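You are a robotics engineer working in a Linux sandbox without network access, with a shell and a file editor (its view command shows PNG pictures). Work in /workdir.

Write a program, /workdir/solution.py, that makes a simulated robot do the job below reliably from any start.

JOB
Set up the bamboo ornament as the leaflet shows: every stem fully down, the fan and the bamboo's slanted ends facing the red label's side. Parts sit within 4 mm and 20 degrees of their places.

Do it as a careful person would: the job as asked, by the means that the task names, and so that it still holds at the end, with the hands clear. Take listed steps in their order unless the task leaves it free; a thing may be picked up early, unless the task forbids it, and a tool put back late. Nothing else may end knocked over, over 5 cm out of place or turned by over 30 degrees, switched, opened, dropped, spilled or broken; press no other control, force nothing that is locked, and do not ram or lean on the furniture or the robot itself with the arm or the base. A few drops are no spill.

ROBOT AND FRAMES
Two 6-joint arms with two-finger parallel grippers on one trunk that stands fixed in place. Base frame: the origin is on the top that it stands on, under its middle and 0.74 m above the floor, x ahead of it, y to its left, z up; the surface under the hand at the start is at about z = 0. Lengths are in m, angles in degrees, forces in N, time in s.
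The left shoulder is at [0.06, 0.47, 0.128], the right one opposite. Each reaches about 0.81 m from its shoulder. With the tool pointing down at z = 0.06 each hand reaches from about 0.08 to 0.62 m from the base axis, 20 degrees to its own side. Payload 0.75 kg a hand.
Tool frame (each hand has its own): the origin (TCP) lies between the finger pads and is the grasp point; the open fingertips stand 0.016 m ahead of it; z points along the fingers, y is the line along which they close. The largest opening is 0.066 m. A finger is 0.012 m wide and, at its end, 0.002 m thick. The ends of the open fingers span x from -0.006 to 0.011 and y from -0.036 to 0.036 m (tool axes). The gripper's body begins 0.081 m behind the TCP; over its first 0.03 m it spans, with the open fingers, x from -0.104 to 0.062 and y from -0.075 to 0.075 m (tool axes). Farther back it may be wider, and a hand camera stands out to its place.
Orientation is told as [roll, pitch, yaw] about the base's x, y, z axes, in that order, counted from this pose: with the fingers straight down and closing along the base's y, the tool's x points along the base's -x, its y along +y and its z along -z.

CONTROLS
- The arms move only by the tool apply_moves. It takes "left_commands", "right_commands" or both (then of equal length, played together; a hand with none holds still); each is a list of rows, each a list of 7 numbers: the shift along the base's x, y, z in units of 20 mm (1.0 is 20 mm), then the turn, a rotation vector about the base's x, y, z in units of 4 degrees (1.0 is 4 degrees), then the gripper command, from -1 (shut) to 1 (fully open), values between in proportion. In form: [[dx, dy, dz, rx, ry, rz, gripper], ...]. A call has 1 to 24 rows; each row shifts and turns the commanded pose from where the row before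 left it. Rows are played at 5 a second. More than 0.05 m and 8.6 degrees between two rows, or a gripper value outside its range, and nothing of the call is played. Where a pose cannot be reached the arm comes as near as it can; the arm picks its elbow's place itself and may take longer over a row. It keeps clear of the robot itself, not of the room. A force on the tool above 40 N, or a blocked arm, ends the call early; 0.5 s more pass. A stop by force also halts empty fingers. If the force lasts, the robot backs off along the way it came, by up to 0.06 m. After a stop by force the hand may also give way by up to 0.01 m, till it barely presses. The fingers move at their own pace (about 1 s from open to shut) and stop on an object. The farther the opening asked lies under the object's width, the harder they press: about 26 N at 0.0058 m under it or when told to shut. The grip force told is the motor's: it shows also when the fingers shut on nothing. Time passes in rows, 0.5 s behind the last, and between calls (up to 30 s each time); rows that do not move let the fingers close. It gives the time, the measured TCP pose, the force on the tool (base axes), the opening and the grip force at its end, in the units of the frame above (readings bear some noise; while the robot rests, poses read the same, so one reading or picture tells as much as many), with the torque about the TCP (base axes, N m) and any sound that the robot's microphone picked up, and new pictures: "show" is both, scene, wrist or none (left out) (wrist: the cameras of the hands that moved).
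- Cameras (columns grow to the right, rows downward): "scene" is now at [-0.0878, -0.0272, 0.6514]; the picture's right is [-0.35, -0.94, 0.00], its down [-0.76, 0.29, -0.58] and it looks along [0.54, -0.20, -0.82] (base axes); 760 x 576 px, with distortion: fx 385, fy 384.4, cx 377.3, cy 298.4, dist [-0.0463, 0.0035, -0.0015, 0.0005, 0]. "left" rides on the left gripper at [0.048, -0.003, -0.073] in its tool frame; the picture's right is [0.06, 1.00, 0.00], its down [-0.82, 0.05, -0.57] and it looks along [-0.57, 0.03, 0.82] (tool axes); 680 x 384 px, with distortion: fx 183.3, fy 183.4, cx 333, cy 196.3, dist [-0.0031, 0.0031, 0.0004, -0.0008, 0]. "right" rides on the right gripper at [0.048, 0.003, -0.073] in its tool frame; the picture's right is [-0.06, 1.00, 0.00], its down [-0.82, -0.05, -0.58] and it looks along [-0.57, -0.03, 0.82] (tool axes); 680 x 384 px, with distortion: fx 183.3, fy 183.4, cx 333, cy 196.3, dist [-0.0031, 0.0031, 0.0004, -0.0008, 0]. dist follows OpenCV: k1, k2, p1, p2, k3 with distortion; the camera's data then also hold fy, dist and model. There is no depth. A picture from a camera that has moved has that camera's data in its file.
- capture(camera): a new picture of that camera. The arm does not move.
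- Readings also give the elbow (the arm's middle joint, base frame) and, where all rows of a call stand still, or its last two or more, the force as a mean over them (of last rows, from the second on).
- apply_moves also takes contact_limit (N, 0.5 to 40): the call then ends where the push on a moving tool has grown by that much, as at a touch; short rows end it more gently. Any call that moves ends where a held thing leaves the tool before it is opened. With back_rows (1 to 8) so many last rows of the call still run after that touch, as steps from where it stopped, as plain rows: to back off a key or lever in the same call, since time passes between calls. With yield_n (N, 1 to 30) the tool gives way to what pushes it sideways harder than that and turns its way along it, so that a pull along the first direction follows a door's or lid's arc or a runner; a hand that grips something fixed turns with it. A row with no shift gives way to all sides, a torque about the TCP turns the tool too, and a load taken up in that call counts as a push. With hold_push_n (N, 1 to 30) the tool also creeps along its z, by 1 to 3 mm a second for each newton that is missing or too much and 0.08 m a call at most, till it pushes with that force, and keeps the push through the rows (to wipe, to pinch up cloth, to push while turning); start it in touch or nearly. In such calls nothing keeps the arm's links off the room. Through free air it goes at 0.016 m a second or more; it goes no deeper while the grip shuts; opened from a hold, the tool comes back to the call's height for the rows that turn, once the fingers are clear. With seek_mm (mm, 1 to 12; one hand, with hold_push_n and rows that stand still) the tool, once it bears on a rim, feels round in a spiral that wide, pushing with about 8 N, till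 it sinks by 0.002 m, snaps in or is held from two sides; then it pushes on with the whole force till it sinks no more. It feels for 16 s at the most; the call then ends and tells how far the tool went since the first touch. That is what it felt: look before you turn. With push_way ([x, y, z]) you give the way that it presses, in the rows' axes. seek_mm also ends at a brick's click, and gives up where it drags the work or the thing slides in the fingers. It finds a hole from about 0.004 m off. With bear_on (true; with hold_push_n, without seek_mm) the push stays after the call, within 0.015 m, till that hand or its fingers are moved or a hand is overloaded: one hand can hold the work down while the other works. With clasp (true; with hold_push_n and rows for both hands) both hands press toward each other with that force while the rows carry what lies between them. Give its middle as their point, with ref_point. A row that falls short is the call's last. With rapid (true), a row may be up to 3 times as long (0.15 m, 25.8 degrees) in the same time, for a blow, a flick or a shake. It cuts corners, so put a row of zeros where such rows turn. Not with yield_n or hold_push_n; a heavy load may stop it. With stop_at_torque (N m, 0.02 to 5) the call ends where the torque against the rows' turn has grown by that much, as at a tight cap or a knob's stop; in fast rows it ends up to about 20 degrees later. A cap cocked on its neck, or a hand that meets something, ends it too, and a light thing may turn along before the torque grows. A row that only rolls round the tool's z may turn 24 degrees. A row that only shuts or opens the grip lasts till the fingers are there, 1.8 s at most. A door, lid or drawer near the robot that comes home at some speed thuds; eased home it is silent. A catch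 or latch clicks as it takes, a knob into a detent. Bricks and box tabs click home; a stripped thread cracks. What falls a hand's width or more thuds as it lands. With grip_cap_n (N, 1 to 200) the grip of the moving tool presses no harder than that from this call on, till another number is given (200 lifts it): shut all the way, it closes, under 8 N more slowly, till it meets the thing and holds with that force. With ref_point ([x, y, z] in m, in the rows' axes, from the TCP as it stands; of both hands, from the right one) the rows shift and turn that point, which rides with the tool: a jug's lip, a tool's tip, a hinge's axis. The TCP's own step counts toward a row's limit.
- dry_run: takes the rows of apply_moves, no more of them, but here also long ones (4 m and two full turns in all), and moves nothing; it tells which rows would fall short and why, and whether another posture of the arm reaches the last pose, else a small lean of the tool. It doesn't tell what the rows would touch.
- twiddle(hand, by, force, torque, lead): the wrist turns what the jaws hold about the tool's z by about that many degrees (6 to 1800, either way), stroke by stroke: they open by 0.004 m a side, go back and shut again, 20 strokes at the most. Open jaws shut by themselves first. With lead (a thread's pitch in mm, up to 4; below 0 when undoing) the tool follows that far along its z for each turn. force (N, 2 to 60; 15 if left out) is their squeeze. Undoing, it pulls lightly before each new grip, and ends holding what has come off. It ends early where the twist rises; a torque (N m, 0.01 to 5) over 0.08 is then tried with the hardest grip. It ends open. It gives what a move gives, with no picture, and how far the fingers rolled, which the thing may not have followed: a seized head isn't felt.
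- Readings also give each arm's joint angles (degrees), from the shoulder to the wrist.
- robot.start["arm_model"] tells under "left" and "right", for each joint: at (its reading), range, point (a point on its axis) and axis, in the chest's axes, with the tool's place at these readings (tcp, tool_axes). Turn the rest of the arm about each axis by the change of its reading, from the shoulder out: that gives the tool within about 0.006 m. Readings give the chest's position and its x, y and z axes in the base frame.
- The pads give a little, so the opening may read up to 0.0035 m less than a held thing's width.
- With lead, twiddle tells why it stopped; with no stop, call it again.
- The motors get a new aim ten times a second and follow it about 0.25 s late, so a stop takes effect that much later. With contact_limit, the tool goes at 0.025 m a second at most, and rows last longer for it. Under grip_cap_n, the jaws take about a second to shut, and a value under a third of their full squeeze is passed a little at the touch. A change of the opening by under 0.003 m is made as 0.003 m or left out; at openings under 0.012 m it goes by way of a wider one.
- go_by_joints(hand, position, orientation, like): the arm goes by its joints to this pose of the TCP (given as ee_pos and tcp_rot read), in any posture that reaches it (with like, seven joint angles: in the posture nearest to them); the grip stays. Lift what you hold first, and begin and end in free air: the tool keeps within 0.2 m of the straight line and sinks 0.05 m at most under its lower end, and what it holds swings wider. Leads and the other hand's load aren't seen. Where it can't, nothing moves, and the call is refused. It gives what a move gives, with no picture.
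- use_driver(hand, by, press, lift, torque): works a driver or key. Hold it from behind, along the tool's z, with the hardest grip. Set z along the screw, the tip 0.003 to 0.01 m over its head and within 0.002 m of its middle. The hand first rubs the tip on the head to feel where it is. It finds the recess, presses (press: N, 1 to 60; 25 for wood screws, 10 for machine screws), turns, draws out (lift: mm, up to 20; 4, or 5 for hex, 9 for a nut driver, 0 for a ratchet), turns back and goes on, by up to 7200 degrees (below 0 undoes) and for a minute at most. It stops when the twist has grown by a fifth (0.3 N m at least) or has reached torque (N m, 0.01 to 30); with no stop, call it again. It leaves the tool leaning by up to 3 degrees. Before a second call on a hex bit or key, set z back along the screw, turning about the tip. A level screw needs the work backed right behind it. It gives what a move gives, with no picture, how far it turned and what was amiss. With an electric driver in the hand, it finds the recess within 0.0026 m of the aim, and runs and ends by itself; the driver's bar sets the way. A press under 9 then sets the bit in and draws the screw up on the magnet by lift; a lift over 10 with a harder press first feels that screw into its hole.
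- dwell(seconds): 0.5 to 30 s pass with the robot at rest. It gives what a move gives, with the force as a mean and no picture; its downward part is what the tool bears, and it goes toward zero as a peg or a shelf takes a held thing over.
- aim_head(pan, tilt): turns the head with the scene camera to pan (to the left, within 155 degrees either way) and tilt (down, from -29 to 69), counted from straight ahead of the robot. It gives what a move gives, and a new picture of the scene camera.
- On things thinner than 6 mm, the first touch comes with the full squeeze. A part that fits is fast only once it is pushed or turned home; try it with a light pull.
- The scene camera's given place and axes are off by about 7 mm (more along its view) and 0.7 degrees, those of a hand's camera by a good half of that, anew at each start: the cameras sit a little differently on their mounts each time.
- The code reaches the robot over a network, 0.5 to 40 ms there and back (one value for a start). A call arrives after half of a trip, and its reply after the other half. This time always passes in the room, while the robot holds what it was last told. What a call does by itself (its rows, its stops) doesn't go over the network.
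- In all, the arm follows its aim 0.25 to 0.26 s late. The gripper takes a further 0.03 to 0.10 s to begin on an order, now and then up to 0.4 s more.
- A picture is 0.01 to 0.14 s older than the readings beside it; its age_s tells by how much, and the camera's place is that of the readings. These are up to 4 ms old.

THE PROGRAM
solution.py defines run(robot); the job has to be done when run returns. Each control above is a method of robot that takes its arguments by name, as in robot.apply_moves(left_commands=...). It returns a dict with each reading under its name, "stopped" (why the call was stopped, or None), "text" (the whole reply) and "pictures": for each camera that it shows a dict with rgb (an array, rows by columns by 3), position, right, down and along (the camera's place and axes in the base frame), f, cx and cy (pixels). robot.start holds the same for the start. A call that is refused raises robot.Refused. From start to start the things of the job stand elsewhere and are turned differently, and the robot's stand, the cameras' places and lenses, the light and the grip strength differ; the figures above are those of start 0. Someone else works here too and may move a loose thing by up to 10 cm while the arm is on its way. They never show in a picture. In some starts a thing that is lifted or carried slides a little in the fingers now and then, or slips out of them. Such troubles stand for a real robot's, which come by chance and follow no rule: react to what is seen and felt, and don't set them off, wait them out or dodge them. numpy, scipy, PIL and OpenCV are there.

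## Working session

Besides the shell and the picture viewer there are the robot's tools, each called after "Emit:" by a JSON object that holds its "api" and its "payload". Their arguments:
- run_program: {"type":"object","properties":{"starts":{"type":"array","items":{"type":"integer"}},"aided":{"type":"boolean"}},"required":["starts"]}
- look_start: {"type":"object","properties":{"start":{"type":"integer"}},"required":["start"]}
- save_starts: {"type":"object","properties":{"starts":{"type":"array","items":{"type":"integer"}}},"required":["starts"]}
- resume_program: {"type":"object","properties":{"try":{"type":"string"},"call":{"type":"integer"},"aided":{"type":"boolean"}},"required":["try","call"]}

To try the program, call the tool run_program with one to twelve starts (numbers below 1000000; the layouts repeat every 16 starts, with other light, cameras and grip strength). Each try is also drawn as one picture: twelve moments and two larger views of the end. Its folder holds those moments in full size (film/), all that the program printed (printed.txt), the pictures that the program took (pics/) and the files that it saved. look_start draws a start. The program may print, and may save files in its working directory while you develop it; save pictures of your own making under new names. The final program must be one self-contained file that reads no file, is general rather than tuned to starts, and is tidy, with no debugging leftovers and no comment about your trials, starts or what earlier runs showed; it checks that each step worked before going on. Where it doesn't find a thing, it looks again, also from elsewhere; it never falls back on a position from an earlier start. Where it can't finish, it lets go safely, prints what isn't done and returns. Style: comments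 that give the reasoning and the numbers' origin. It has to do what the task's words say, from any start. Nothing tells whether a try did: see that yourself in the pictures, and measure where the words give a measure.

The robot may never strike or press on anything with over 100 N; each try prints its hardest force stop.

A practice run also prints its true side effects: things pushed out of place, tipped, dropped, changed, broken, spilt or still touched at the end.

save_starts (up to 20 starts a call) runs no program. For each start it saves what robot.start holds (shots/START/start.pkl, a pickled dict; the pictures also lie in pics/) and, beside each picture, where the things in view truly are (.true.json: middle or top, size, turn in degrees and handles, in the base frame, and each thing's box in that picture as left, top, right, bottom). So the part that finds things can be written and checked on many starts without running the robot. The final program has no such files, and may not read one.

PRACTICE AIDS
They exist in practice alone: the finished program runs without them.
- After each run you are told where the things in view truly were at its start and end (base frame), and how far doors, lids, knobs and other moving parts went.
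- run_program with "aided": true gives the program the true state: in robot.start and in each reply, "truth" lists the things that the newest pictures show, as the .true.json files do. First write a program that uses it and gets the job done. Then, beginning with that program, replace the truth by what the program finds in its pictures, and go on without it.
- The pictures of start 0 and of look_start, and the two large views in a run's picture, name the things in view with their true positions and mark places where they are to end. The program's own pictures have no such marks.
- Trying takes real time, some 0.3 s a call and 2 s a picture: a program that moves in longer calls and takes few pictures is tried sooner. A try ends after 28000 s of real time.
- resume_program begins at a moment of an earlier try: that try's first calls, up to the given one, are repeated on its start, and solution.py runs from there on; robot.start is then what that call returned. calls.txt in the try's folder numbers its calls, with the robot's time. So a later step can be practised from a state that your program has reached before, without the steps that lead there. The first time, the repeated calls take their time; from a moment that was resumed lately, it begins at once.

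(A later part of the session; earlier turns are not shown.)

Emit:
{"api": "run_program", "payload": {"starts": [32,33,34,35,36,37,38,39], "aided": true}}

```text
start 32: the program ran to its end; ended at 225 s after 56 calls; force stops 0; side effects: none; picture: runs/008_start32/film.png
truly, at the start (base frame, m): ornament base middle [0.3, -0.157, 0.034], turned -109.0 degrees; short bamboo middle [0.315, 0.073, 0.069], turned -118.0 degrees; middle bamboo middle [0.335, 0.022, 0.084], turned 2.0 degrees; tall bamboo middle [0.295, 0.124, 0.099], turned -33.0 degrees; pine sprig middle [0.382, -0.34, 0.015], turned 10.0 degrees; pine sprig middle [0.135, -0.268, 0.015], turned -168.0 degrees; plum blossom sprig middle [0.233, -0.391, 0.069], turned -92.0 degrees; berry sprig middle [0.235, -0.319, 0.065], turned -92.0 degrees; purple kale rosette middle [0.189, 0.094, 0.038], turned -163.0 degrees; gold fan middle [0.26, 0.008, 0.051], turned -28.0 degrees; sprig stand middle [0.272, -0.356, 0.014], turned -92.0 degrees; blue plug middle [0.328, 0.392, 0.007], turned -90.0 degrees; yellow plug middle [0.33, 0.336, 0.007], turned -90.0 degrees; wiring chart middle [0.601, 0.54, 0.163], turned -90.0 degrees; yellow lead middle [0.219, 0.276, 0.003]; yellow plug middle [0.33, 0.216, 0.007], turned -90.0 degrees
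truly, at the end (base frame, m): ornament base middle [0.3, -0.157, 0.034], turned -109.0 degrees; short bamboo middle [0.315, 0.073, 0.069], turned -118.0 degrees; middle bamboo middle [0.335, 0.022, 0.084], turned 2.0 degrees; tall bamboo middle [0.295, 0.124, 0.099], turned -33.0 degrees; pine sprig middle [0.396, -0.249, 0.015], turned 171.0 degrees; pine sprig middle [0.135, -0.268, 0.015], turned -168.0 degrees; plum blossom sprig middle [0.233, -0.391, 0.069], turned -92.0 degrees; berry sprig middle [0.235, -0.319, 0.065], turned -92.0 degrees; purple kale rosette middle [0.189, 0.094, 0.038], turned -163.0 degrees; gold fan middle [0.26, 0.008, 0.051], turned -28.0 degrees; sprig stand middle [0.272, -0.356, 0.014], turned -92.0 degrees; bamboo stand middle [0.283, 0.06, 0.014], turned -68.0 degrees; blue plug middle [0.328, 0.392, 0.007], turned -90.0 degrees; ornament leaflet middle [0.553, -0.119, 0.133], turned -80.0 degrees; yellow plug middle [0.33, 0.336, 0.007], turned -90.0 degrees; wiring chart middle [0.601, 0.54, 0.163], turned -90.0 degrees

start 33: the program ran to its end; ended at 233 s after 58 calls; force stops 0; side effects: none; picture: runs/008_start33/film.png
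truly, at the start (base frame, m): ornament base middle [0.341, -0.166, 0.034], turned 179.0 degrees; short bamboo middle [0.383, 0.04, 0.069], turned -143.0 degrees; middle bamboo middle [0.38, -0.015, 0.084], turned -23.0 degrees; tall bamboo middle [0.387, 0.095, 0.099], turned -58.0 degrees; pine sprig middle [0.393, -0.301, 0.015], turned 32.0 degrees; pine sprig middle [0.161, -0.298, 0.015], turned -106.0 degrees; plum blossom sprig middle [0.26, -0.476, 0.077], turned -120.0 degrees; berry sprig middle [0.261, -0.398, 0.065], turned -120.0 degrees; purple kale rosette middle [0.201, -0.208, 0.038], turned -61.0 degrees; gold fan middle [0.306, 0.004, 0.051], turned -53.0 degrees; blue plug middle [0.378, 0.342, 0.007], turned -90.0 degrees; wiring chart middle [0.651, 0.49, 0.163], turned -90.0 degrees; yellow plug middle [0.38, 0.286, 0.007], turned -90.0 degrees; sprig stand middle [0.293, -0.434, 0.014], turned -97.0 degrees; yellow lead middle [0.27, 0.226, 0.003]; yellow plug middle [0.38, 0.166, 0.007], turned -90.0 degrees
truly, at the end (base frame, m): ornament base middle [0.341, -0.166, 0.034], turned 179.0 degrees; short bamboo middle [0.383, 0.04, 0.069], turned -143.0 degrees; middle bamboo middle [0.38, -0.015, 0.084], turned -23.0 degrees; tall bamboo middle [0.387, 0.095, 0.099], turned -58.0 degrees; pine sprig middle [0.393, -0.301, 0.015], turned 32.0 degrees; pine sprig middle [0.161, -0.298, 0.015], turned -106.0 degrees; plum blossom sprig middle [0.26, -0.476, 0.077], turned -120.0 degrees; berry sprig middle [0.261, -0.398, 0.065], turned -120.0 degrees; purple kale rosette middle [0.201, -0.208, 0.038], turned -61.0 degrees; gold fan middle [0.306, 0.004, 0.051], turned -53.0 degrees; bamboo stand middle [0.348, 0.042, 0.014], turned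 -93.0 degrees; sprig stand middle [0.293, -0.434, 0.014], turned -97.0 degrees; yellow plug middle [0.38, 0.166, 0.007], turned -90.0 degrees; ornament leaflet middle [0.566, -0.211, 0.133], turned -93.0 degrees; yellow lead middle [0.27, 0.226, 0.003]; blue plug middle [0.378, 0.342, 0.007], turned -90.0 degrees

start 34: the program ran to its end; ended at 193 s after 48 calls; force stops 0; side effects: none; picture: runs/008_start34/film.png
truly, at the start (base frame, m): ornament base middle [0.301, -0.203, 0.034], turned -92.0 degrees; short bamboo middle [0.259, 0.022, 0.069], turned -135.0 degrees; middle bamboo middle [0.263, -0.033, 0.084], turned -15.0 degrees; tall bamboo middle [0.254, 0.077, 0.099], turned -50.0 degrees; pine sprig middle [0.143, -0.229, 0.015], turned 129.0 degrees; pine sprig middle [0.413, -0.413, 0.015], turned -57.0 degrees; plum blossom sprig middle [0.219, -0.424, 0.069], turned -79.0 degrees; berry sprig middle [0.204, -0.354, 0.065], turned -78.0 degrees; purple kale rosette middle [0.361, -0.02, 0.038], turned 54.0 degrees; gold fan middle [0.187, -0.024, 0.051], turned -45.0 degrees; wiring chart middle [0.601, 0.49, 0.163], turned -90.0 degrees; sprig stand middle [0.248, -0.381, 0.014], turned -78.0 degrees; blue plug middle [0.328, 0.342, 0.007], turned -90.0 degrees; yellow plug middle [0.33, 0.286, 0.007], turned -90.0 degrees; yellow lead middle [0.219, 0.226, 0.003]; yellow plug middle [0.33, 0.166, 0.007], turned -90.0 degrees
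truly, at the end (base frame, m): ornament base middle [0.301, -0.203, 0.034], turned -92.0 degrees; short bamboo middle [0.259, 0.022, 0.069], turned -135.0 degrees; middle bamboo middle [0.263, -0.033, 0.084], turned -15.0 degrees; tall bamboo middle [0.254, 0.077, 0.099], turned -50.0 degrees; pine sprig middle [0.143, -0.229, 0.015], turned 129.0 degrees; pine sprig middle [0.413, -0.413, 0.015], turned -57.0 degrees; plum blossom sprig middle [0.219, -0.424, 0.069], turned -79.0 degrees; berry sprig middle [0.204, -0.354, 0.065], turned -78.0 degrees; purple kale rosette middle [0.361, -0.02, 0.038], turned 54.0 degrees; gold fan middle [0.187, -0.024, 0.051], turned -45.0 degrees; sprig stand middle [0.248, -0.381, 0.014], turned -78.0 degrees; ornament leaflet middle [0.534, -0.117, 0.133], turned -93.0 degrees; blue plug middle [0.328, 0.342, 0.007], turned -90.0 degrees; bamboo stand middle [0.224, 0.019, 0.014], turned -85.0 degrees; yellow plug middle [0.33, 0.286, 0.007], turned -90.0 degrees; wiring chart middle [0.601, 0.49, 0.163], turned -90.0 degrees

start 35: the program ran to its end; ended at 201 s after 50 calls; force stops 0; side effects: none; picture: runs/008_start35/film.png
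truly, at the start (base frame, m): ornament base middle [0.212, -0.186, 0.034], turned -24.0 degrees; short bamboo middle [0.367, 0.023, 0.069], turned -134.0 degrees; middle bamboo middle [0.372, -0.032, 0.084], turned -14.0 degrees; tall bamboo middle [0.361, 0.077, 0.099], turned -49.0 degrees; pine sprig middle [0.389, -0.221, 0.015], turned -151.0 degrees; pine sprig middle [0.23, -0.524, 0.015], turned 70.0 degrees; plum blossom sprig middle [0.344, -0.422, 0.069], turned -91.0 degrees; berry sprig middle [0.346, -0.35, 0.065], turned -91.0 degrees; purple kale rosette middle [0.201, -0.037, 0.038], turned 66.0 degrees; gold fan middle [0.296, -0.025, 0.051], turned -44.0 degrees; blue plug middle [0.378, 0.342, 0.007], turned -90.0 degrees; wiring chart middle [0.651, 0.49, 0.163], turned -90.0 degrees; yellow plug middle [0.38, 0.286, 0.007], turned -90.0 degrees; yellow lead middle [0.27, 0.226, 0.003]; sprig stand middle [0.383, -0.387, 0.014], turned -91.0 degrees; yellow plug middle [0.38, 0.166, 0.007], turned -90.0 degrees
truly, at the end (base frame, m): ornament base middle [0.212, -0.186, 0.034], turned -24.0 degrees; short bamboo middle [0.367, 0.023, 0.069], turned -134.0 degrees; middle bamboo middle [0.372, -0.032, 0.084], turned -14.0 degrees; tall bamboo middle [0.361, 0.077, 0.099], turned -49.0 degrees; pine sprig middle [0.389, -0.221, 0.015], turned -151.0 degrees; pine sprig middle [0.23, -0.524, 0.015], turned 70.0 degrees; plum blossom sprig middle [0.344, -0.422, 0.069], turned -91.0 degrees; berry sprig middle [0.346, -0.35, 0.065], turned -91.0 degrees; purple kale rosette middle [0.201, -0.037, 0.038], turned 66.0 degrees; gold fan middle [0.296, -0.025, 0.051], turned -44.0 degrees; sprig stand middle [0.383, -0.387, 0.014], turned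 -91.0 degrees; ornament leaflet middle [0.595, -0.119, 0.133], turned -94.0 degrees; bamboo stand middle [0.332, 0.019, 0.014], turned -84.0 degrees; blue plug middle [0.378, 0.342, 0.007], turned -90.0 degrees; yellow plug middle [0.38, 0.286, 0.007], turned -90.0 degrees; yellow lead middle [0.27, 0.226, 0.003]

start 36: the program ran to its end; ended at 202 s after 49 calls; force stops 0; side effects: none; picture: runs/008_start36/film.png
truly, at the start (base frame, m): ornament base middle [0.241, -0.148, 0.034], turned 117.0 degrees; short bamboo middle [0.318, 0.073, 0.069], turned -140.0 degrees; middle bamboo middle [0.318, 0.018, 0.084], turned -20.0 degrees; tall bamboo middle [0.319, 0.128, 0.099], turned -55.0 degrees; pine sprig middle [0.302, -0.375, 0.07], turned 18.0 degrees; pine sprig middle [0.269, -0.461, 0.015], turned 58.0 degrees; plum blossom sprig middle [0.229, -0.375, 0.069], turned -88.0 degrees; berry sprig middle [0.226, -0.303, 0.065], turned -88.0 degrees; purple kale rosette middle [0.147, 0.027, 0.038], turned -96.0 degrees; gold fan middle [0.243, 0.033, 0.051], turned -50.0 degrees; blue plug middle [0.328, 0.392, 0.007], turned -90.0 degrees; wiring chart middle [0.601, 0.54, 0.163], turned -90.0 degrees; yellow plug middle [0.33, 0.336, 0.007], turned -90.0 degrees; yellow plug middle [0.33, 0.216, 0.007], turned -90.0 degrees; yellow lead middle [0.219, 0.276, 0.003]; sprig stand middle [0.265, -0.337, 0.014], turned -88.0 degrees
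truly, at the end (base frame, m): ornament base middle [0.241, -0.148, 0.034], turned 117.0 degrees; short bamboo middle [0.318, 0.073, 0.069], turned -140.0 degrees; middle bamboo middle [0.318, 0.018, 0.084], turned -20.0 degrees; tall bamboo middle [0.319, 0.128, 0.099], turned -55.0 degrees; pine sprig middle [0.302, -0.375, 0.07], turned 18.0 degrees; pine sprig middle [0.269, -0.461, 0.015], turned 58.0 degrees; plum blossom sprig middle [0.229, -0.375, 0.069], turned -88.0 degrees; berry sprig middle [0.226, -0.303, 0.065], turned -88.0 degrees; purple kale rosette middle [0.147, 0.027, 0.038], turned -96.0 degrees; gold fan middle [0.243, 0.033, 0.051], turned -50.0 degrees; sprig stand middle [0.265, -0.337, 0.014], turned -88.0 degrees; ornament leaflet middle [0.526, -0.208, 0.133], turned -102.0 degrees; blue plug middle [0.328, 0.392, 0.007], turned -90.0 degrees; yellow plug middle [0.33, 0.336, 0.007], turned -90.0 degrees; yellow lead middle [0.219, 0.276, 0.003]; wiring chart middle [0.601, 0.54, 0.163], turned -90.0 degrees

start 37: the program ran to its end; ended at 187 s after 50 calls; force stops 0; side effects: none; picture: runs/008_start37/film.png
truly, at the start (base frame, m): ornament base middle [0.287, -0.14, 0.034], turned -83.0 degrees; short bamboo middle [0.257, 0.074, 0.069], turned -118.0 degrees; middle bamboo middle [0.277, 0.023, 0.084], turned 2.0 degrees; tall bamboo middle [0.237, 0.125, 0.099], turned -33.0 degrees; pine sprig middle [0.162, -0.258, 0.015], turned 23.0 degrees; pine sprig middle [0.12, -0.142, 0.015], turned 104.0 degrees; plum blossom sprig middle [0.28, -0.434, 0.069], turned -89.0 degrees; berry sprig middle [0.279, -0.362, 0.065], turned -89.0 degrees; purple kale rosette middle [0.369, 0.122, 0.038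], turned -60.0 degrees; gold fan middle [0.202, 0.009, 0.051], turned -28.0 degrees; blue plug middle [0.328, 0.392, 0.007], turned -90.0 degrees; wiring chart middle [0.601, 0.54, 0.163], turned -90.0 degrees; yellow plug middle [0.33, 0.336, 0.007], turned -90.0 degrees; sprig stand middle [0.317, -0.398, 0.014], turned -89.0 degrees; yellow plug middle [0.33, 0.216, 0.007], turned -90.0 degrees; yellow lead middle [0.22, 0.276, 0.003]
truly, at the end (base frame, m): ornament base middle [0.287, -0.14, 0.034], turned -83.0 degrees; short bamboo middle [0.257, 0.074, 0.069], turned -118.0 degrees; middle bamboo middle [0.277, 0.023, 0.084], turned 2.0 degrees; tall bamboo middle [0.237, 0.125, 0.099], turned -33.0 degrees; pine sprig middle [0.162, -0.258, 0.015], turned 23.0 degrees; pine sprig middle [0.12, -0.142, 0.015], turned 104.0 degrees; plum blossom sprig middle [0.28, -0.434, 0.069], turned -89.0 degrees; berry sprig middle [0.279, -0.362, 0.065], turned -89.0 degrees; purple kale rosette middle [0.429, 0.085, 0.014], turned -125.0 degrees; gold fan middle [0.202, 0.009, 0.051], turned -28.0 degrees; sprig stand middle [0.317, -0.398, 0.014], turned -89.0 degrees; ornament leaflet middle [0.522, -0.24, 0.133], turned -85.0 degrees; blue plug middle [0.328, 0.392, 0.007], turned -90.0 degrees; yellow plug middle [0.33, 0.336, 0.007], turned -90.0 degrees; wiring chart middle [0.601, 0.54, 0.163], turned -90.0 degrees; yellow lead middle [0.22, 0.276, 0.003]

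start 38: the program ran to its end; ended at 227 s after 55 calls; force stops 0; side effects: none; picture: runs/008_start38/film.png
truly, at the start (base frame, m): ornament base middle [0.349, -0.185, 0.034], turned 88.0 degrees; short bamboo middle [0.354, 0.07, 0.069], turned -134.0 degrees; middle bamboo middle [0.36, 0.015, 0.084], turned -14.0 degrees; tall bamboo middle [0.349, 0.124, 0.099], turned -49.0 degrees; pine sprig middle [0.254, -0.073, 0.015], turned 89.0 degrees; pine sprig middle [0.369, -0.472, 0.015], turned 31.0 degrees; plum blossom sprig middle [0.28, -0.384, 0.069], turned -90.0 degrees; berry sprig middle [0.281, -0.312, 0.065], turned -90.0 degrees; purple kale rosette middle [0.549, 0.103, 0.038], turned 5.0 degrees; gold fan middle [0.284, 0.023, 0.051], turned -44.0 degrees; bamboo stand middle [0.32, 0.066, 0.014], turned -84.0 degrees; sprig stand middle [0.318, -0.348, 0.014], turned -90.0 degrees; yellow plug middle [0.38, 0.216, 0.007], turned -90.0 degrees; yellow lead middle [0.27, 0.276, 0.003]; ornament leaflet middle [0.601, -0.191, 0.133], turned -90.0 degrees; yellow plug middle [0.38, 0.336, 0.007], turned -90.0 degrees
truly, at the end (base frame, m): ornament base middle [0.349, -0.185, 0.034], turned 88.0 degrees; short bamboo middle [0.354, 0.07, 0.069], turned -134.0 degrees; middle bamboo middle [0.36, 0.015, 0.084], turned -14.0 degrees; tall bamboo middle [0.349, 0.124, 0.099], turned -49.0 degrees; pine sprig middle [0.254, -0.073, 0.015], turned 89.0 degrees; pine sprig middle [0.369, -0.472, 0.015], turned 31.0 degrees; plum blossom sprig middle [0.28, -0.384, 0.069], turned -90.0 degrees; berry sprig middle [0.281, -0.312, 0.065], turned -90.0 degrees; purple kale rosette middle [0.549, 0.103, 0.038],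 turned 5.0 degrees; gold fan middle [0.284, 0.023, 0.051], turned -44.0 degrees; sprig stand middle [0.318, -0.348, 0.014], turned -90.0 degrees; ornament leaflet middle [0.601, -0.191, 0.133], turned -90.0 degrees; blue plug middle [0.378, 0.392, 0.007], turned -90.0 degrees; bamboo stand middle [0.32, 0.066, 0.014], turned -84.0 degrees; yellow plug middle [0.38, 0.336, 0.007], turned -90.0 degrees; yellow lead middle [0.27, 0.276, 0.003]

start 39: the program ran to its end; ended at 216 s after 52 calls; force stops 0; side effects: none; picture: runs/008_start39/film.png
truly, at the start (base frame, m): ornament base middle [0.268, -0.173, 0.034], turned 96.0 degrees; short bamboo middle [0.256, 0.052, 0.069], turned -116.0 degrees; middle bamboo middle [0.278, 0.001, 0.084], turned 4.0 degrees; tall bamboo middle [0.233, 0.102, 0.099], turned -31.0 degrees; pine sprig middle [0.396, -0.264, 0.015], turned 78.0 degrees; pine sprig middle [0.106, -0.243, 0.015], turned -133.0 degrees; plum blossom sprig middle [0.292, -0.386, 0.069], turned -90.0 degrees; berry sprig middle [0.292, -0.314, 0.065], turned -90.0 degrees; purple kale rosette middle [0.169, 0.113, 0.03], turned 88.0 degrees; gold fan middle [0.203, -0.015, 0.051], turned -26.0 degrees; blue plug middle [0.378, 0.392, 0.007], turned -90.0 degrees; wiring chart middle [0.651, 0.54, 0.163], turned -90.0 degrees; sprig stand middle [0.33, -0.35, 0.014], turned -90.0 degrees; yellow plug middle [0.38, 0.336, 0.007], turned -90.0 degrees; yellow lead middle [0.27, 0.276, 0.003]; yellow plug middle [0.38, 0.216, 0.007], turned -90.0 degrees
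truly, at the end (base frame, m): ornament base middle [0.268, -0.173, 0.034], turned 96.0 degrees; short bamboo middle [0.256, 0.052, 0.069], turned -116.0 degrees; middle bamboo middle [0.278, 0.001, 0.084], turned 4.0 degrees; tall bamboo middle [0.233, 0.102, 0.099], turned -31.0 degrees; pine sprig middle [0.396, -0.264, 0.015], turned 78.0 degrees; pine sprig middle [0.106, -0.243, 0.015], turned -133.0 degrees; plum blossom sprig middle [0.292, -0.386, 0.069], turned -90.0 degrees; berry sprig middle [0.292, -0.314, 0.065], turned -90.0 degrees; purple kale rosette middle [0.169, 0.113, 0.03], turned 88.0 degrees; gold fan middle [0.203, -0.015, 0.051], turned -26.0 degrees; sprig stand middle [0.33, -0.35, 0.014], turned -90.0 degrees; ornament leaflet middle [0.578, -0.056, 0.133], turned -92.0 degrees; blue plug middle [0.378, 0.392, 0.007], turned -90.0 degrees; yellow plug middle [0.38, 0.336, 0.007], turned -90.0 degrees; yellow lead middle [0.27, 0.276, 0.003]; bamboo stand middle [0.224, 0.037, 0.014], turned -66.0 degrees
```

Emit:
{"api": "run_program", "payload": {"starts": [40,41,42,43,44,45,46,47], "aided": true}}

```text
start 40: the program ran to its end; ended at 200 s after 52 calls; force stops 0; side effects: none; picture: runs/009_start40/film.png
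truly, at the start (base frame, m): ornament base middle [0.222, -0.164, 0.034], turned 127.0 degrees; short bamboo middle [0.408, 0.077, 0.069], turned -138.0 degrees; middle bamboo middle [0.41, 0.022, 0.084], turned -18.0 degrees; tall bamboo middle [0.406, 0.132, 0.099], turned -53.0 degrees; pine sprig middle [0.225, -0.366, 0.015], turned -163.0 degrees; pine sprig middle [0.387, -0.113, 0.015], turned -178.0 degrees; plum blossom sprig middle [0.309, -0.418, 0.069], turned -86.0 degrees; berry sprig middle [0.304, -0.346, 0.065], turned -86.0 degrees; purple kale rosette middle [0.137, 0.12, 0.038], turned -104.0 degrees; gold fan middle [0.335, 0.034, 0.051], turned -48.0 degrees; sprig stand middle [0.344, -0.379, 0.014], turned -86.0 degrees; blue plug middle [0.378, 0.392, 0.007], turned -90.0 degrees; yellow plug middle [0.38, 0.336, 0.007], turned -90.0 degrees; wiring chart middle [0.651, 0.54, 0.163], turned -90.0 degrees; yellow lead middle [0.27, 0.276, 0.003]; yellow plug middle [0.38, 0.216, 0.007], turned -90.0 degrees
truly, at the end (base frame, m): ornament base middle [0.222, -0.164, 0.034], turned 127.0 degrees; short bamboo middle [0.408, 0.077, 0.069], turned -138.0 degrees; middle bamboo middle [0.41, 0.022, 0.084], turned -18.0 degrees; tall bamboo middle [0.406, 0.132, 0.099], turned -53.0 degrees; pine sprig middle [0.225, -0.366, 0.015], turned -163.0 degrees; pine sprig middle [0.387, -0.113, 0.015], turned -178.0 degrees; plum blossom sprig middle [0.309, -0.418, 0.069], turned -86.0 degrees; berry sprig middle [0.304, -0.346, 0.065], turned -86.0 degrees; purple kale rosette middle [0.137, 0.12, 0.038], turned -104.0 degrees; gold fan middle [0.335, 0.034, 0.051], turned -48.0 degrees; sprig stand middle [0.344, -0.379, 0.014], turned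 -86.0 degrees; ornament leaflet middle [0.593, -0.111, 0.133], turned -97.0 degrees; blue plug middle [0.378, 0.392, 0.007], turned -90.0 degrees; yellow plug middle [0.38, 0.336, 0.007], turned -90.0 degrees; yellow lead middle [0.27, 0.276, 0.003]

start 41: the program ran to its end; ended at 235 s after 60 calls; force stops 0; side effects: none; picture: runs/009_start41/film.png
truly, at the start (base frame, m): ornament base middle [0.301, -0.18, 0.034], turned -161.0 degrees; short bamboo middle [0.395, 0.035, 0.069], turned -152.0 degrees; middle bamboo middle [0.384, -0.019, 0.084], turned -32.0 degrees; tall bamboo middle [0.407, 0.088, 0.099], turned -67.0 degrees; pine sprig middle [0.203, -0.36, 0.015], turned -12.0 degrees; pine sprig middle [0.344, -0.531, 0.015], turned -58.0 degrees; plum blossom sprig middle [0.298, -0.399, 0.069], turned -88.0 degrees; berry sprig middle [0.296, -0.327, 0.065], turned -88.0 degrees; purple kale rosette middle [0.12, -0.104, 0.038], turned -65.0 degrees; gold fan middle [0.314, 0.011, 0.051], turned -62.0 degrees; sprig stand middle [0.335, -0.362, 0.014], turned -88.0 degrees; wiring chart middle [0.651, 0.49, 0.163], turned -90.0 degrees; blue plug middle [0.378, 0.342, 0.007], turned -90.0 degrees; yellow plug middle [0.38, 0.286, 0.007], turned -90.0 degrees; ornament leaflet middle [0.585, -0.257, 0.133], turned -99.0 degrees; yellow lead middle [0.269, 0.226, 0.003]
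truly, at the end (base frame, m): ornament base middle [0.301, -0.18, 0.034], turned -161.0 degrees; short bamboo middle [0.395, 0.035, 0.069], turned -152.0 degrees; middle bamboo middle [0.384, -0.019, 0.084], turned -32.0 degrees; tall bamboo middle [0.407, 0.088, 0.099], turned -67.0 degrees; pine sprig middle [0.203, -0.36, 0.015], turned -12.0 degrees; pine sprig middle [0.344, -0.531, 0.015], turned -58.0 degrees; plum blossom sprig middle [0.298, -0.399, 0.069], turned -88.0 degrees; berry sprig middle [0.296, -0.327, 0.065], turned -88.0 degrees; purple kale rosette middle [0.12, -0.104, 0.038], turned -65.0 degrees; gold fan middle [0.314, 0.011, 0.051], turned -62.0 degrees; sprig stand middle [0.335, -0.362, 0.014], turned -88.0 degrees; bamboo stand middle [0.361, 0.042, 0.014], turned -102.0 degrees; blue plug middle [0.378, 0.342, 0.007], turned -90.0 degrees; yellow plug middle [0.38, 0.286, 0.007], turned -90.0 degrees; yellow lead middle [0.269, 0.226, 0.003]; wiring chart middle [0.651, 0.49, 0.163], turned -90.0 degrees

start 42: the program ran to its end; ended at 191 s after 49 calls; force stops 0; side effects: none; picture: runs/009_start42/film.png
truly, at the start (base frame, m): ornament base middle [0.222, -0.18, 0.034], turned -87.0 degrees; short bamboo middle [0.407, 0.003, 0.069], turned -145.0 degrees; middle bamboo middle [0.402, -0.052, 0.084], turned -25.0 degrees; tall bamboo middle [0.412, 0.058, 0.099], turned -60.0 degrees; pine sprig middle [0.195, -0.32, 0.015], turned -80.0 degrees; pine sprig middle [0.382, -0.221, 0.015], turned 64.0 degrees; plum blossom sprig middle [0.304, -0.439, 0.069], turned -95.0 degrees; berry sprig middle [0.31, -0.367, 0.065], turned -95.0 degrees; purple kale rosette middle [0.085, -0.025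, 0.038], turned -76.0 degrees; gold fan middle [0.329, -0.03, 0.051], turned -55.0 degrees; sprig stand middle [0.344, -0.406, 0.014], turned -95.0 degrees; wiring chart middle [0.651, 0.49, 0.163], turned -90.0 degrees; blue plug middle [0.378, 0.342, 0.007], turned -90.0 degrees; yellow plug middle [0.38, 0.286, 0.007], turned -90.0 degrees; ornament leaflet middle [0.583, -0.244, 0.133], turned -89.0 degrees; yellow lead middle [0.27, 0.226, 0.003]
truly, at the end (base frame, m): ornament base middle [0.222, -0.18, 0.034], turned -87.0 degrees; short bamboo middle [0.407, 0.003, 0.069], turned -145.0 degrees; middle bamboo middle [0.402, -0.052, 0.084], turned -25.0 degrees; tall bamboo middle [0.412, 0.058, 0.099], turned -60.0 degrees; pine sprig middle [0.195, -0.32, 0.015], turned -80.0 degrees; pine sprig middle [0.382, -0.221, 0.015], turned 64.0 degrees; plum blossom sprig middle [0.304, -0.439, 0.069], turned -95.0 degrees; berry sprig middle [0.31, -0.367, 0.065], turned -95.0 degrees; purple kale rosette middle [0.085, -0.025, 0.038], turned -76.0 degrees; gold fan middle [0.329, -0.03, 0.051], turned -55.0 degrees; sprig stand middle [0.344, -0.406, 0.014], turned -95.0 degrees; ornament leaflet middle [0.583, -0.244, 0.133], turned -89.0 degrees; bamboo stand middle [0.372, 0.006, 0.014], turned -95.0 degrees; blue plug middle [0.378, 0.342, 0.007], turned -90.0 degrees; yellow plug middle [0.38, 0.286, 0.007], turned -90.0 degrees; yellow lead middle [0.27, 0.226, 0.003]

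start 43: the program ran to its end; ended at 188 s after 47 calls; force stops 0; side effects: none; picture: runs/009_start43/film.png
truly, at the start (base frame, m): ornament base middle [0.147, -0.141, 0.034], turned 179.0 degrees; short bamboo middle [0.332, 0.099, 0.069], turned -124.0 degrees; middle bamboo middle [0.347, 0.046, 0.084], turned -4.0 degrees; tall bamboo middle [0.317, 0.152, 0.099], turned -39.0 degrees; pine sprig middle [0.291, -0.188, 0.015], turned -161.0 degrees; pine sprig middle [0.155, -0.285, 0.015], turned -45.0 degrees; plum blossom sprig middle [0.248, -0.39, 0.069], turned -94.0 degrees; berry sprig middle [0.254, -0.318, 0.065], turned -94.0 degrees; purple kale rosette middle [0.231, 0.168, 0.03], turned -144.0 degrees; gold fan middle [0.271, 0.04, 0.051], turned -34.0 degrees; sprig stand middle [0.289, -0.357, 0.014], turned -94.0 degrees; blue plug middle [0.328, 0.392, 0.007], turned -90.0 degrees; yellow plug middle [0.33, 0.336, 0.007], turned -90.0 degrees; wiring chart middle [0.601, 0.54, 0.163], turned -90.0 degrees; yellow lead middle [0.22, 0.276, 0.003]; yellow plug middle [0.33, 0.216, 0.007], turned -90.0 degrees
truly, at the end (base frame, m): ornament base middle [0.147, -0.141, 0.034], turned 179.0 degrees; short bamboo middle [0.332, 0.099, 0.069], turned -124.0 degrees; middle bamboo middle [0.347, 0.046, 0.084], turned -4.0 degrees; tall bamboo middle [0.317, 0.152, 0.099], turned -39.0 degrees; pine sprig middle [0.291, -0.188, 0.015], turned -161.0 degrees; pine sprig middle [0.155, -0.285, 0.015], turned -45.0 degrees; plum blossom sprig middle [0.248, -0.39, 0.069], turned -94.0 degrees; berry sprig middle [0.254, -0.318, 0.065], turned -94.0 degrees; purple kale rosette middle [0.231, 0.168, 0.03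], turned -144.0 degrees; gold fan middle [0.271, 0.04, 0.051], turned -34.0 degrees; sprig stand middle [0.289, -0.357, 0.014], turned -94.0 degrees; ornament leaflet middle [0.537, -0.144, 0.133], turned -96.0 degrees; bamboo stand middle [0.299, 0.09, 0.014], turned -74.0 degrees; blue plug middle [0.328, 0.392, 0.007], turned -90.0 degrees; yellow plug middle [0.33, 0.336, 0.007], turned -90.0 degrees; yellow lead middle [0.22, 0.276, 0.003]

start 44: the program ran to its end; ended at 208 s after 55 calls; force stops 0; side effects: none; picture: runs/009_start44/film.png
truly, at the start (base frame, m): ornament base middle [0.269, -0.176, 0.034], turned 85.0 degrees; short bamboo middle [0.263, 0.082, 0.069], turned -140.0 degrees; middle bamboo middle [0.263, 0.027, 0.084], turned -20.0 degrees; tall bamboo middle [0.263, 0.137, 0.099], turned -55.0 degrees; pine sprig middle [0.378, -0.364, 0.015], turned 26.0 degrees; pine sprig middle [0.402, -0.468, 0.015], turned -133.0 degrees; plum blossom sprig middle [0.239, -0.384, 0.069], turned -88.0 degrees; berry sprig middle [0.237, -0.312, 0.065], turned -88.0 degrees; purple kale rosette middle [0.137, -0.065, 0.038], turned 114.0 degrees; gold fan middle [0.188, 0.042, 0.051], turned -50.0 degrees; sprig stand middle [0.276, -0.347, 0.014], turned -88.0 degrees; blue plug middle [0.328, 0.392, 0.007], turned -90.0 degrees; yellow plug middle [0.33, 0.336, 0.007], turned -90.0 degrees; wiring chart middle [0.601, 0.54, 0.163], turned -90.0 degrees; yellow lead middle [0.219, 0.276, 0.003]; ornament leaflet middle [0.55, -0.183, 0.133], turned -89.0 degrees
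truly, at the end (base frame, m): ornament base middle [0.269, -0.176, 0.034], turned 85.0 degrees; short bamboo middle [0.263, 0.082, 0.069], turned -140.0 degrees; middle bamboo middle [0.263, 0.027, 0.084], turned -20.0 degrees; tall bamboo middle [0.263, 0.137, 0.099], turned -55.0 degrees; plum blossom sprig middle [0.239, -0.384, 0.069], turned -88.0 degrees; berry sprig middle [0.237, -0.312, 0.065], turned -88.0 degrees; purple kale rosette middle [0.137, -0.065, 0.038], turned 114.0 degrees; gold fan middle [0.188, 0.042, 0.051], turned -50.0 degrees; bamboo stand middle [0.228, 0.082, 0.014], turned -90.0 degrees; sprig stand middle [0.276, -0.347, 0.014], turned -88.0 degrees; yellow plug middle [0.33, 0.216, 0.007], turned -90.0 degrees; ornament leaflet middle [0.55, -0.183, 0.133], turned -89.0 degrees; yellow lead middle [0.219, 0.276, 0.003]; blue plug middle [0.328, 0.392, 0.007], turned -90.0 degrees; yellow plug middle [0.33, 0.336, 0.007], turned -90.0 degrees; wiring chart middle [0.601, 0.54, 0.163], turned -90.0 degrees

start 45: the program ran to its end; ended at 233 s after 59 calls; force stops 0; side effects: none; picture: runs/009_start45/film.png
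truly, at the start (base frame, m): ornament base middle [0.36, -0.127, 0.034], turned -92.0 degrees; short bamboo middle [0.368, 0.064, 0.069], turned -137.0 degrees; middle bamboo middle [0.372, 0.009, 0.084], turned -17.0 degrees; tall bamboo middle [0.365, 0.119, 0.099], turned -52.0 degrees; pine sprig middle [0.364, -0.501, 0.015], turned -82.0 degrees; pine sprig middle [0.215, -0.129, 0.015], turned 19.0 degrees; plum blossom sprig middle [0.27, -0.418, 0.069], turned -87.0 degrees; berry sprig middle [0.266, -0.346, 0.065], turned -87.0 degrees; purple kale rosette middle [0.117, 0.111, 0.038], turned -120.0 degrees; gold fan middle [0.296, 0.02, 0.051], turned -47.0 degrees; blue plug middle [0.378, 0.392, 0.007], turned -90.0 degrees; yellow plug middle [0.38, 0.336, 0.007], turned -90.0 degrees; wiring chart middle [0.651, 0.54, 0.163], turned -90.0 degrees; yellow lead middle [0.269, 0.276, 0.003]; yellow plug middle [0.38, 0.216, 0.007], turned -90.0 degrees; sprig stand middle [0.306, -0.38, 0.014], turned -87.0 degrees
truly, at the end (base frame, m): ornament base middle [0.36, -0.127, 0.034], turned -92.0 degrees; short bamboo middle [0.368, 0.064, 0.069], turned -137.0 degrees; middle bamboo middle [0.372, 0.009, 0.084], turned -17.0 degrees; tall bamboo middle [0.365, 0.119, 0.099], turned -52.0 degrees; pine sprig middle [0.364, -0.501, 0.015], turned -82.0 degrees; pine sprig middle [0.215, -0.129, 0.015], turned 19.0 degrees; plum blossom sprig middle [0.27, -0.418, 0.069], turned -87.0 degrees; berry sprig middle [0.266, -0.346, 0.065], turned -87.0 degrees; purple kale rosette middle [0.117, 0.111, 0.038], turned -120.0 degrees; gold fan middle [0.296, 0.02, 0.051], turned -47.0 degrees; sprig stand middle [0.306, -0.38, 0.014], turned -87.0 degrees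; ornament leaflet middle [0.576, -0.21, 0.133], turned -83.0 degrees; blue plug middle [0.378, 0.392, 0.007], turned -90.0 degrees; yellow plug middle [0.38, 0.336, 0.007], turned -90.0 degrees; yellow lead middle [0.269, 0.276, 0.003]

start 46: the program ran to its end; ended at 217 s after 53 calls; force stops 0; side effects: none; picture: runs/009_start46/film.png
truly, at the start (base frame, m): ornament base middle [0.232, -0.158, 0.034], turned 14.0 degrees; short bamboo middle [0.336, 0.067, 0.069], turned -152.0 degrees; middle bamboo middle [0.325, 0.014, 0.084], turned -32.0 degrees; tall bamboo middle [0.347, 0.121, 0.099], turned -67.0 degrees; pine sprig middle [0.393, -0.463, 0.015], turned -52.0 degrees; pine sprig middle [0.444, -0.407, 0.015], turned -143.0 degrees; plum blossom sprig middle [0.237, -0.379, 0.069], turned -90.0 degrees; berry sprig middle [0.236, -0.307, 0.065], turned -90.0 degrees; purple kale rosette middle [0.155, 0.051, 0.038], turned 52.0 degrees; gold fan middle [0.255, 0.043, 0.051], turned -62.0 degrees; wiring chart middle [0.601, 0.54, 0.163], turned -90.0 degrees; sprig stand middle [0.275, -0.343, 0.014], turned -90.0 degrees; blue plug middle [0.328, 0.392, 0.007], turned -90.0 degrees; yellow plug middle [0.33, 0.336, 0.007], turned -90.0 degrees; yellow plug middle [0.33, 0.216, 0.007], turned -90.0 degrees; yellow lead middle [0.22, 0.276, 0.003]
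truly, at the end (base frame, m): ornament base middle [0.232, -0.158, 0.034], turned 14.0 degrees; short bamboo middle [0.336, 0.067, 0.069], turned -152.0 degrees; middle bamboo middle [0.325, 0.014, 0.084], turned -32.0 degrees; tall bamboo middle [0.347, 0.121, 0.099], turned -67.0 degrees; pine sprig middle [0.393, -0.463, 0.015], turned -52.0 degrees; pine sprig middle [0.444, -0.407, 0.015], turned -143.0 degrees; plum blossom sprig middle [0.237, -0.379, 0.069], turned -90.0 degrees; berry sprig middle [0.236, -0.307, 0.065], turned -90.0 degrees; purple kale rosette middle [0.155, 0.051, 0.038], turned 52.0 degrees; gold fan middle [0.255, 0.043, 0.051], turned -62.0 degrees; sprig stand middle [0.275, -0.343, 0.014], turned -90.0 degrees; ornament leaflet middle [0.553, -0.113, 0.133], turned -80.0 degrees; blue plug middle [0.328, 0.392, 0.007], turned -90.0 degrees; yellow plug middle [0.33, 0.336, 0.007], turned -90.0 degrees; yellow lead middle [0.22, 0.276, 0.003]; wiring chart middle [0.601, 0.54, 0.163], turned -90.0 degrees

start 47: the program ran to its end; ended at 223 s after 58 calls; force stops 0; side effects: none; picture: runs/009_start47/film.png
truly, at the start (base frame, m): ornament base middle [0.301, -0.169, 0.034], turned -88.0 degrees; short bamboo middle [0.187, 0.038, 0.069], turned -142.0 degrees; middle bamboo middle [0.185, -0.017, 0.084], turned -22.0 degrees; tall bamboo middle [0.189, 0.093, 0.099], turned -57.0 degrees; pine sprig middle [0.171, -0.158, 0.015], turned -7.0 degrees; pine sprig middle [0.156, -0.335, 0.015], turned -162.0 degrees; plum blossom sprig middle [0.266, -0.433, 0.069], turned -87.0 degrees; berry sprig middle [0.263, -0.361, 0.065], turned -87.0 degrees; purple kale rosette middle [0.086, -0.142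, 0.038], turned 156.0 degrees; gold fan middle [0.111, 0.001, 0.051], turned -52.0 degrees; wiring chart middle [0.601, 0.54, 0.163], turned -90.0 degrees; sprig stand middle [0.302, -0.395, 0.014], turned -87.0 degrees; blue plug middle [0.328, 0.392, 0.007], turned -90.0 degrees; yellow plug middle [0.33, 0.336, 0.007], turned -90.0 degrees; ornament leaflet middle [0.537, -0.235, 0.133], turned -87.0 degrees; yellow plug middle [0.33, 0.216, 0.007], turned -90.0 degrees
truly, at the end (base frame, m): ornament base middle [0.301, -0.169, 0.034], turned -88.0 degrees; short bamboo middle [0.187, 0.038, 0.069], turned -142.0 degrees; middle bamboo middle [0.185, -0.017, 0.084], turned -22.0 degrees; tall bamboo middle [0.189, 0.093, 0.099], turned -57.0 degrees; pine sprig middle [0.171, -0.158, 0.015], turned -7.0 degrees; pine sprig middle [0.156, -0.335, 0.015], turned -162.0 degrees; plum blossom sprig middle [0.266, -0.433, 0.069], turned -87.0 degrees; berry sprig middle [0.263, -0.361, 0.065], turned -87.0 degrees; purple kale rosette middle [0.086, -0.142, 0.038], turned 156.0 degrees; gold fan middle [0.111, 0.001, 0.051], turned -52.0 degrees; sprig stand middle [0.302, -0.395, 0.014], turned -87.0 degrees; bamboo stand middle [0.152, 0.039, 0.014], turned -92.0 degrees; blue plug middle [0.328, 0.392, 0.007], turned -90.0 degrees; yellow plug middle [0.33, 0.336, 0.007], turned -90.0 degrees; wiring chart middle [0.601, 0.54, 0.163], turned -90.0 degrees; yellow lead middle [0.22, 0.276, 0.003]
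```

```bash
cd /workdir; for r in runs/00[89]_*; do echo $r $(grep '^cal' $r/log.txt | cut -c1-150) $(grep -c closeup $r/log.txt) $(grep cpu $r/log.txt); done
```

```text
runs/008_start32 cal [0.29, 0.27, 3.21, 0.39, 0.32, 0.39, 0.34, 0.44, 0.27, 0.27, 0.28, 0.28, 0.21, 0.31, 0.32, 0.21, 0.3] [ 302.1 -158.2] -108.85331068008134 0 cpu 16.437168541
runs/008_start33 cal [0.59, 2.58, 0.36, 0.42, 0.48, 0.32, 0.42, 0.37, 0.43, 0.34, 0.31, 0.29, 0.28, 0.41, 0.19, 0.41] [ 331.2 -164.8] 179.39034865500503 0 cpu 10.80095593
runs/008_start34 cal [0.24, 1.89, 0.57, 0.49, 0.42, 0.64, 0.35, 0.37, 0.32, 0.44, 0.24, 0.28, 0.32, 0.28, 0.27, 0.36, 0.26] [ 301.7 -203.3] -92.30048537247988 1 cpu 18.058732819
runs/008_start35 cal [0.38, 0.38, 1.22, 0.35, 0.41, 0.52, 0.28, 0.44, 0.38, 0.31, 0.66, 0.36, 0.24, 0.41, 0.32, 0.39, 0.3] [ 210.4 -187.6] -23.973560993743526 0 cpu 11.963727603
runs/008_start36 cal [0.26, 0.4, 1.82, 0.87, 4.07, 0.58, 0.31, 0.26, 0.36, 0.29, 0.31, 0.38, 1.6, 0.36, 0.35, 0.37, 0.35] [ 239.5 -145.8] 116.9085325910985 0 cpu 11.418972014
runs/008_start37 cal [0.4, 0.25, 0.48, 0.56, 0.27, 0.45, 0.45, 0.24, 0.51, 0.34, 0.25, 0.16, 0.33, 0.49, 0.49, 0.16, 0.35] [ 285.9 -140.9] -82.08136547305656 0 cpu 13.009728476
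runs/008_start38 cal [0.32, 0.4, 3.54, 0.38, 0.45, 1.96, 0.5, 0.37, 0.3, 3.79, 0.36, 0.42, 0.51, 0.28, 0.61, 0.41, 0.52] [ 355.3 -184.6] 87.52713586353197 1 cpu 17.988193595
runs/008_start39 cal [0.42, 0.38, 2.71, 0.4, 0.27, 1.12, 0.38, 0.34, 3.68, 0.28, 0.41, 0.46, 0.28, 0.32, 0.31, 0.4, 0.32] [ 271.5 -175.4] 96.1003830354632 2 cpu 25.701764552
runs/009_start40 cal [0.51, 0.33, 1.91, 0.43, 0.47, 0.53, 0.32, 0.36, 0.35, 0.48, 0.3, 0.59, 0.31, 0.41, 0.34, 0.27, 0.32] [ 223.3 -165.3] 127.35041086964858 0 cpu 10.052709824
runs/009_start41 cal [0.24, 0.41, 0.42, 0.46, 0.49, 0.52, 0.37, 0.27, 0.33, 0.29, 0.31, 0.38, 0.55, 0.4, 0.34, 0.34, 0.28] [ 304.8 -178. ] -159.98020793182545 0 cpu 11.672804724
runs/009_start42 cal [0.57, 0.52, 0.6, 0.44, 0.34, 0.41, 0.45, 0.26, 0.31, 0.4, 0.37, 0.25, 0.37, 0.34, 0.36, 0.42, 0.25] [ 216.4 -179.5] -87.49401840518073 0 cpu 10.956096411
runs/009_start43 cal [0.32, 0.36, 0.49, 0.41, 0.35, 0.49, 0.38, 0.79, 0.4, 0.28, 0.28, 0.34, 0.41, 0.46, 0.2] [ 150.8 -141.6] 178.60839768670996 0 cpu 13.13794682
runs/009_start44 cal [0.31, 0.32, 1.91, 0.61, 0.49, 2.59, 3.36, 0.24, 0.51, 0.42, 0.6, 0.31, 0.29, 0.51, 0.42, 0.39, 0.36] [ 272.3 -175.9] 85.4616964628793 0 cpu 10.755335182
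runs/009_start45 cal [0.43, 0.36, 0.44, 0.44, 0.31, 0.3, 0.35, 0.28, 0.55, 0.29, 0.48, 0.63, 0.54, 0.42, 0.55, 0.7] [ 365. -128.5] -92.56175710179794 0 cpu 11.29088644
runs/009_start46 cal [0.33, 0.5, 0.39, 0.49, 0.47, 2.96, 3.97, 0.28, 0.45, 0.48, 0.34, 0.47, 0.27, 0.23, 0.4, 0.42, 0.36] [ 232.1 -159.8] 14.419483592392835 0 cpu 12.174144882
runs/009_start47 cal [0.31, 0.37, 0.36, 0.3, 1.24, 0.34, 0.48, 0.24, 0.32, 0.28, 0.34, 0.27, 0.28, 0.22, 0.33, 0.42, 0.41] [ 304.2 -171.1] -87.80093185434228 0 cpu 15.837279123
```

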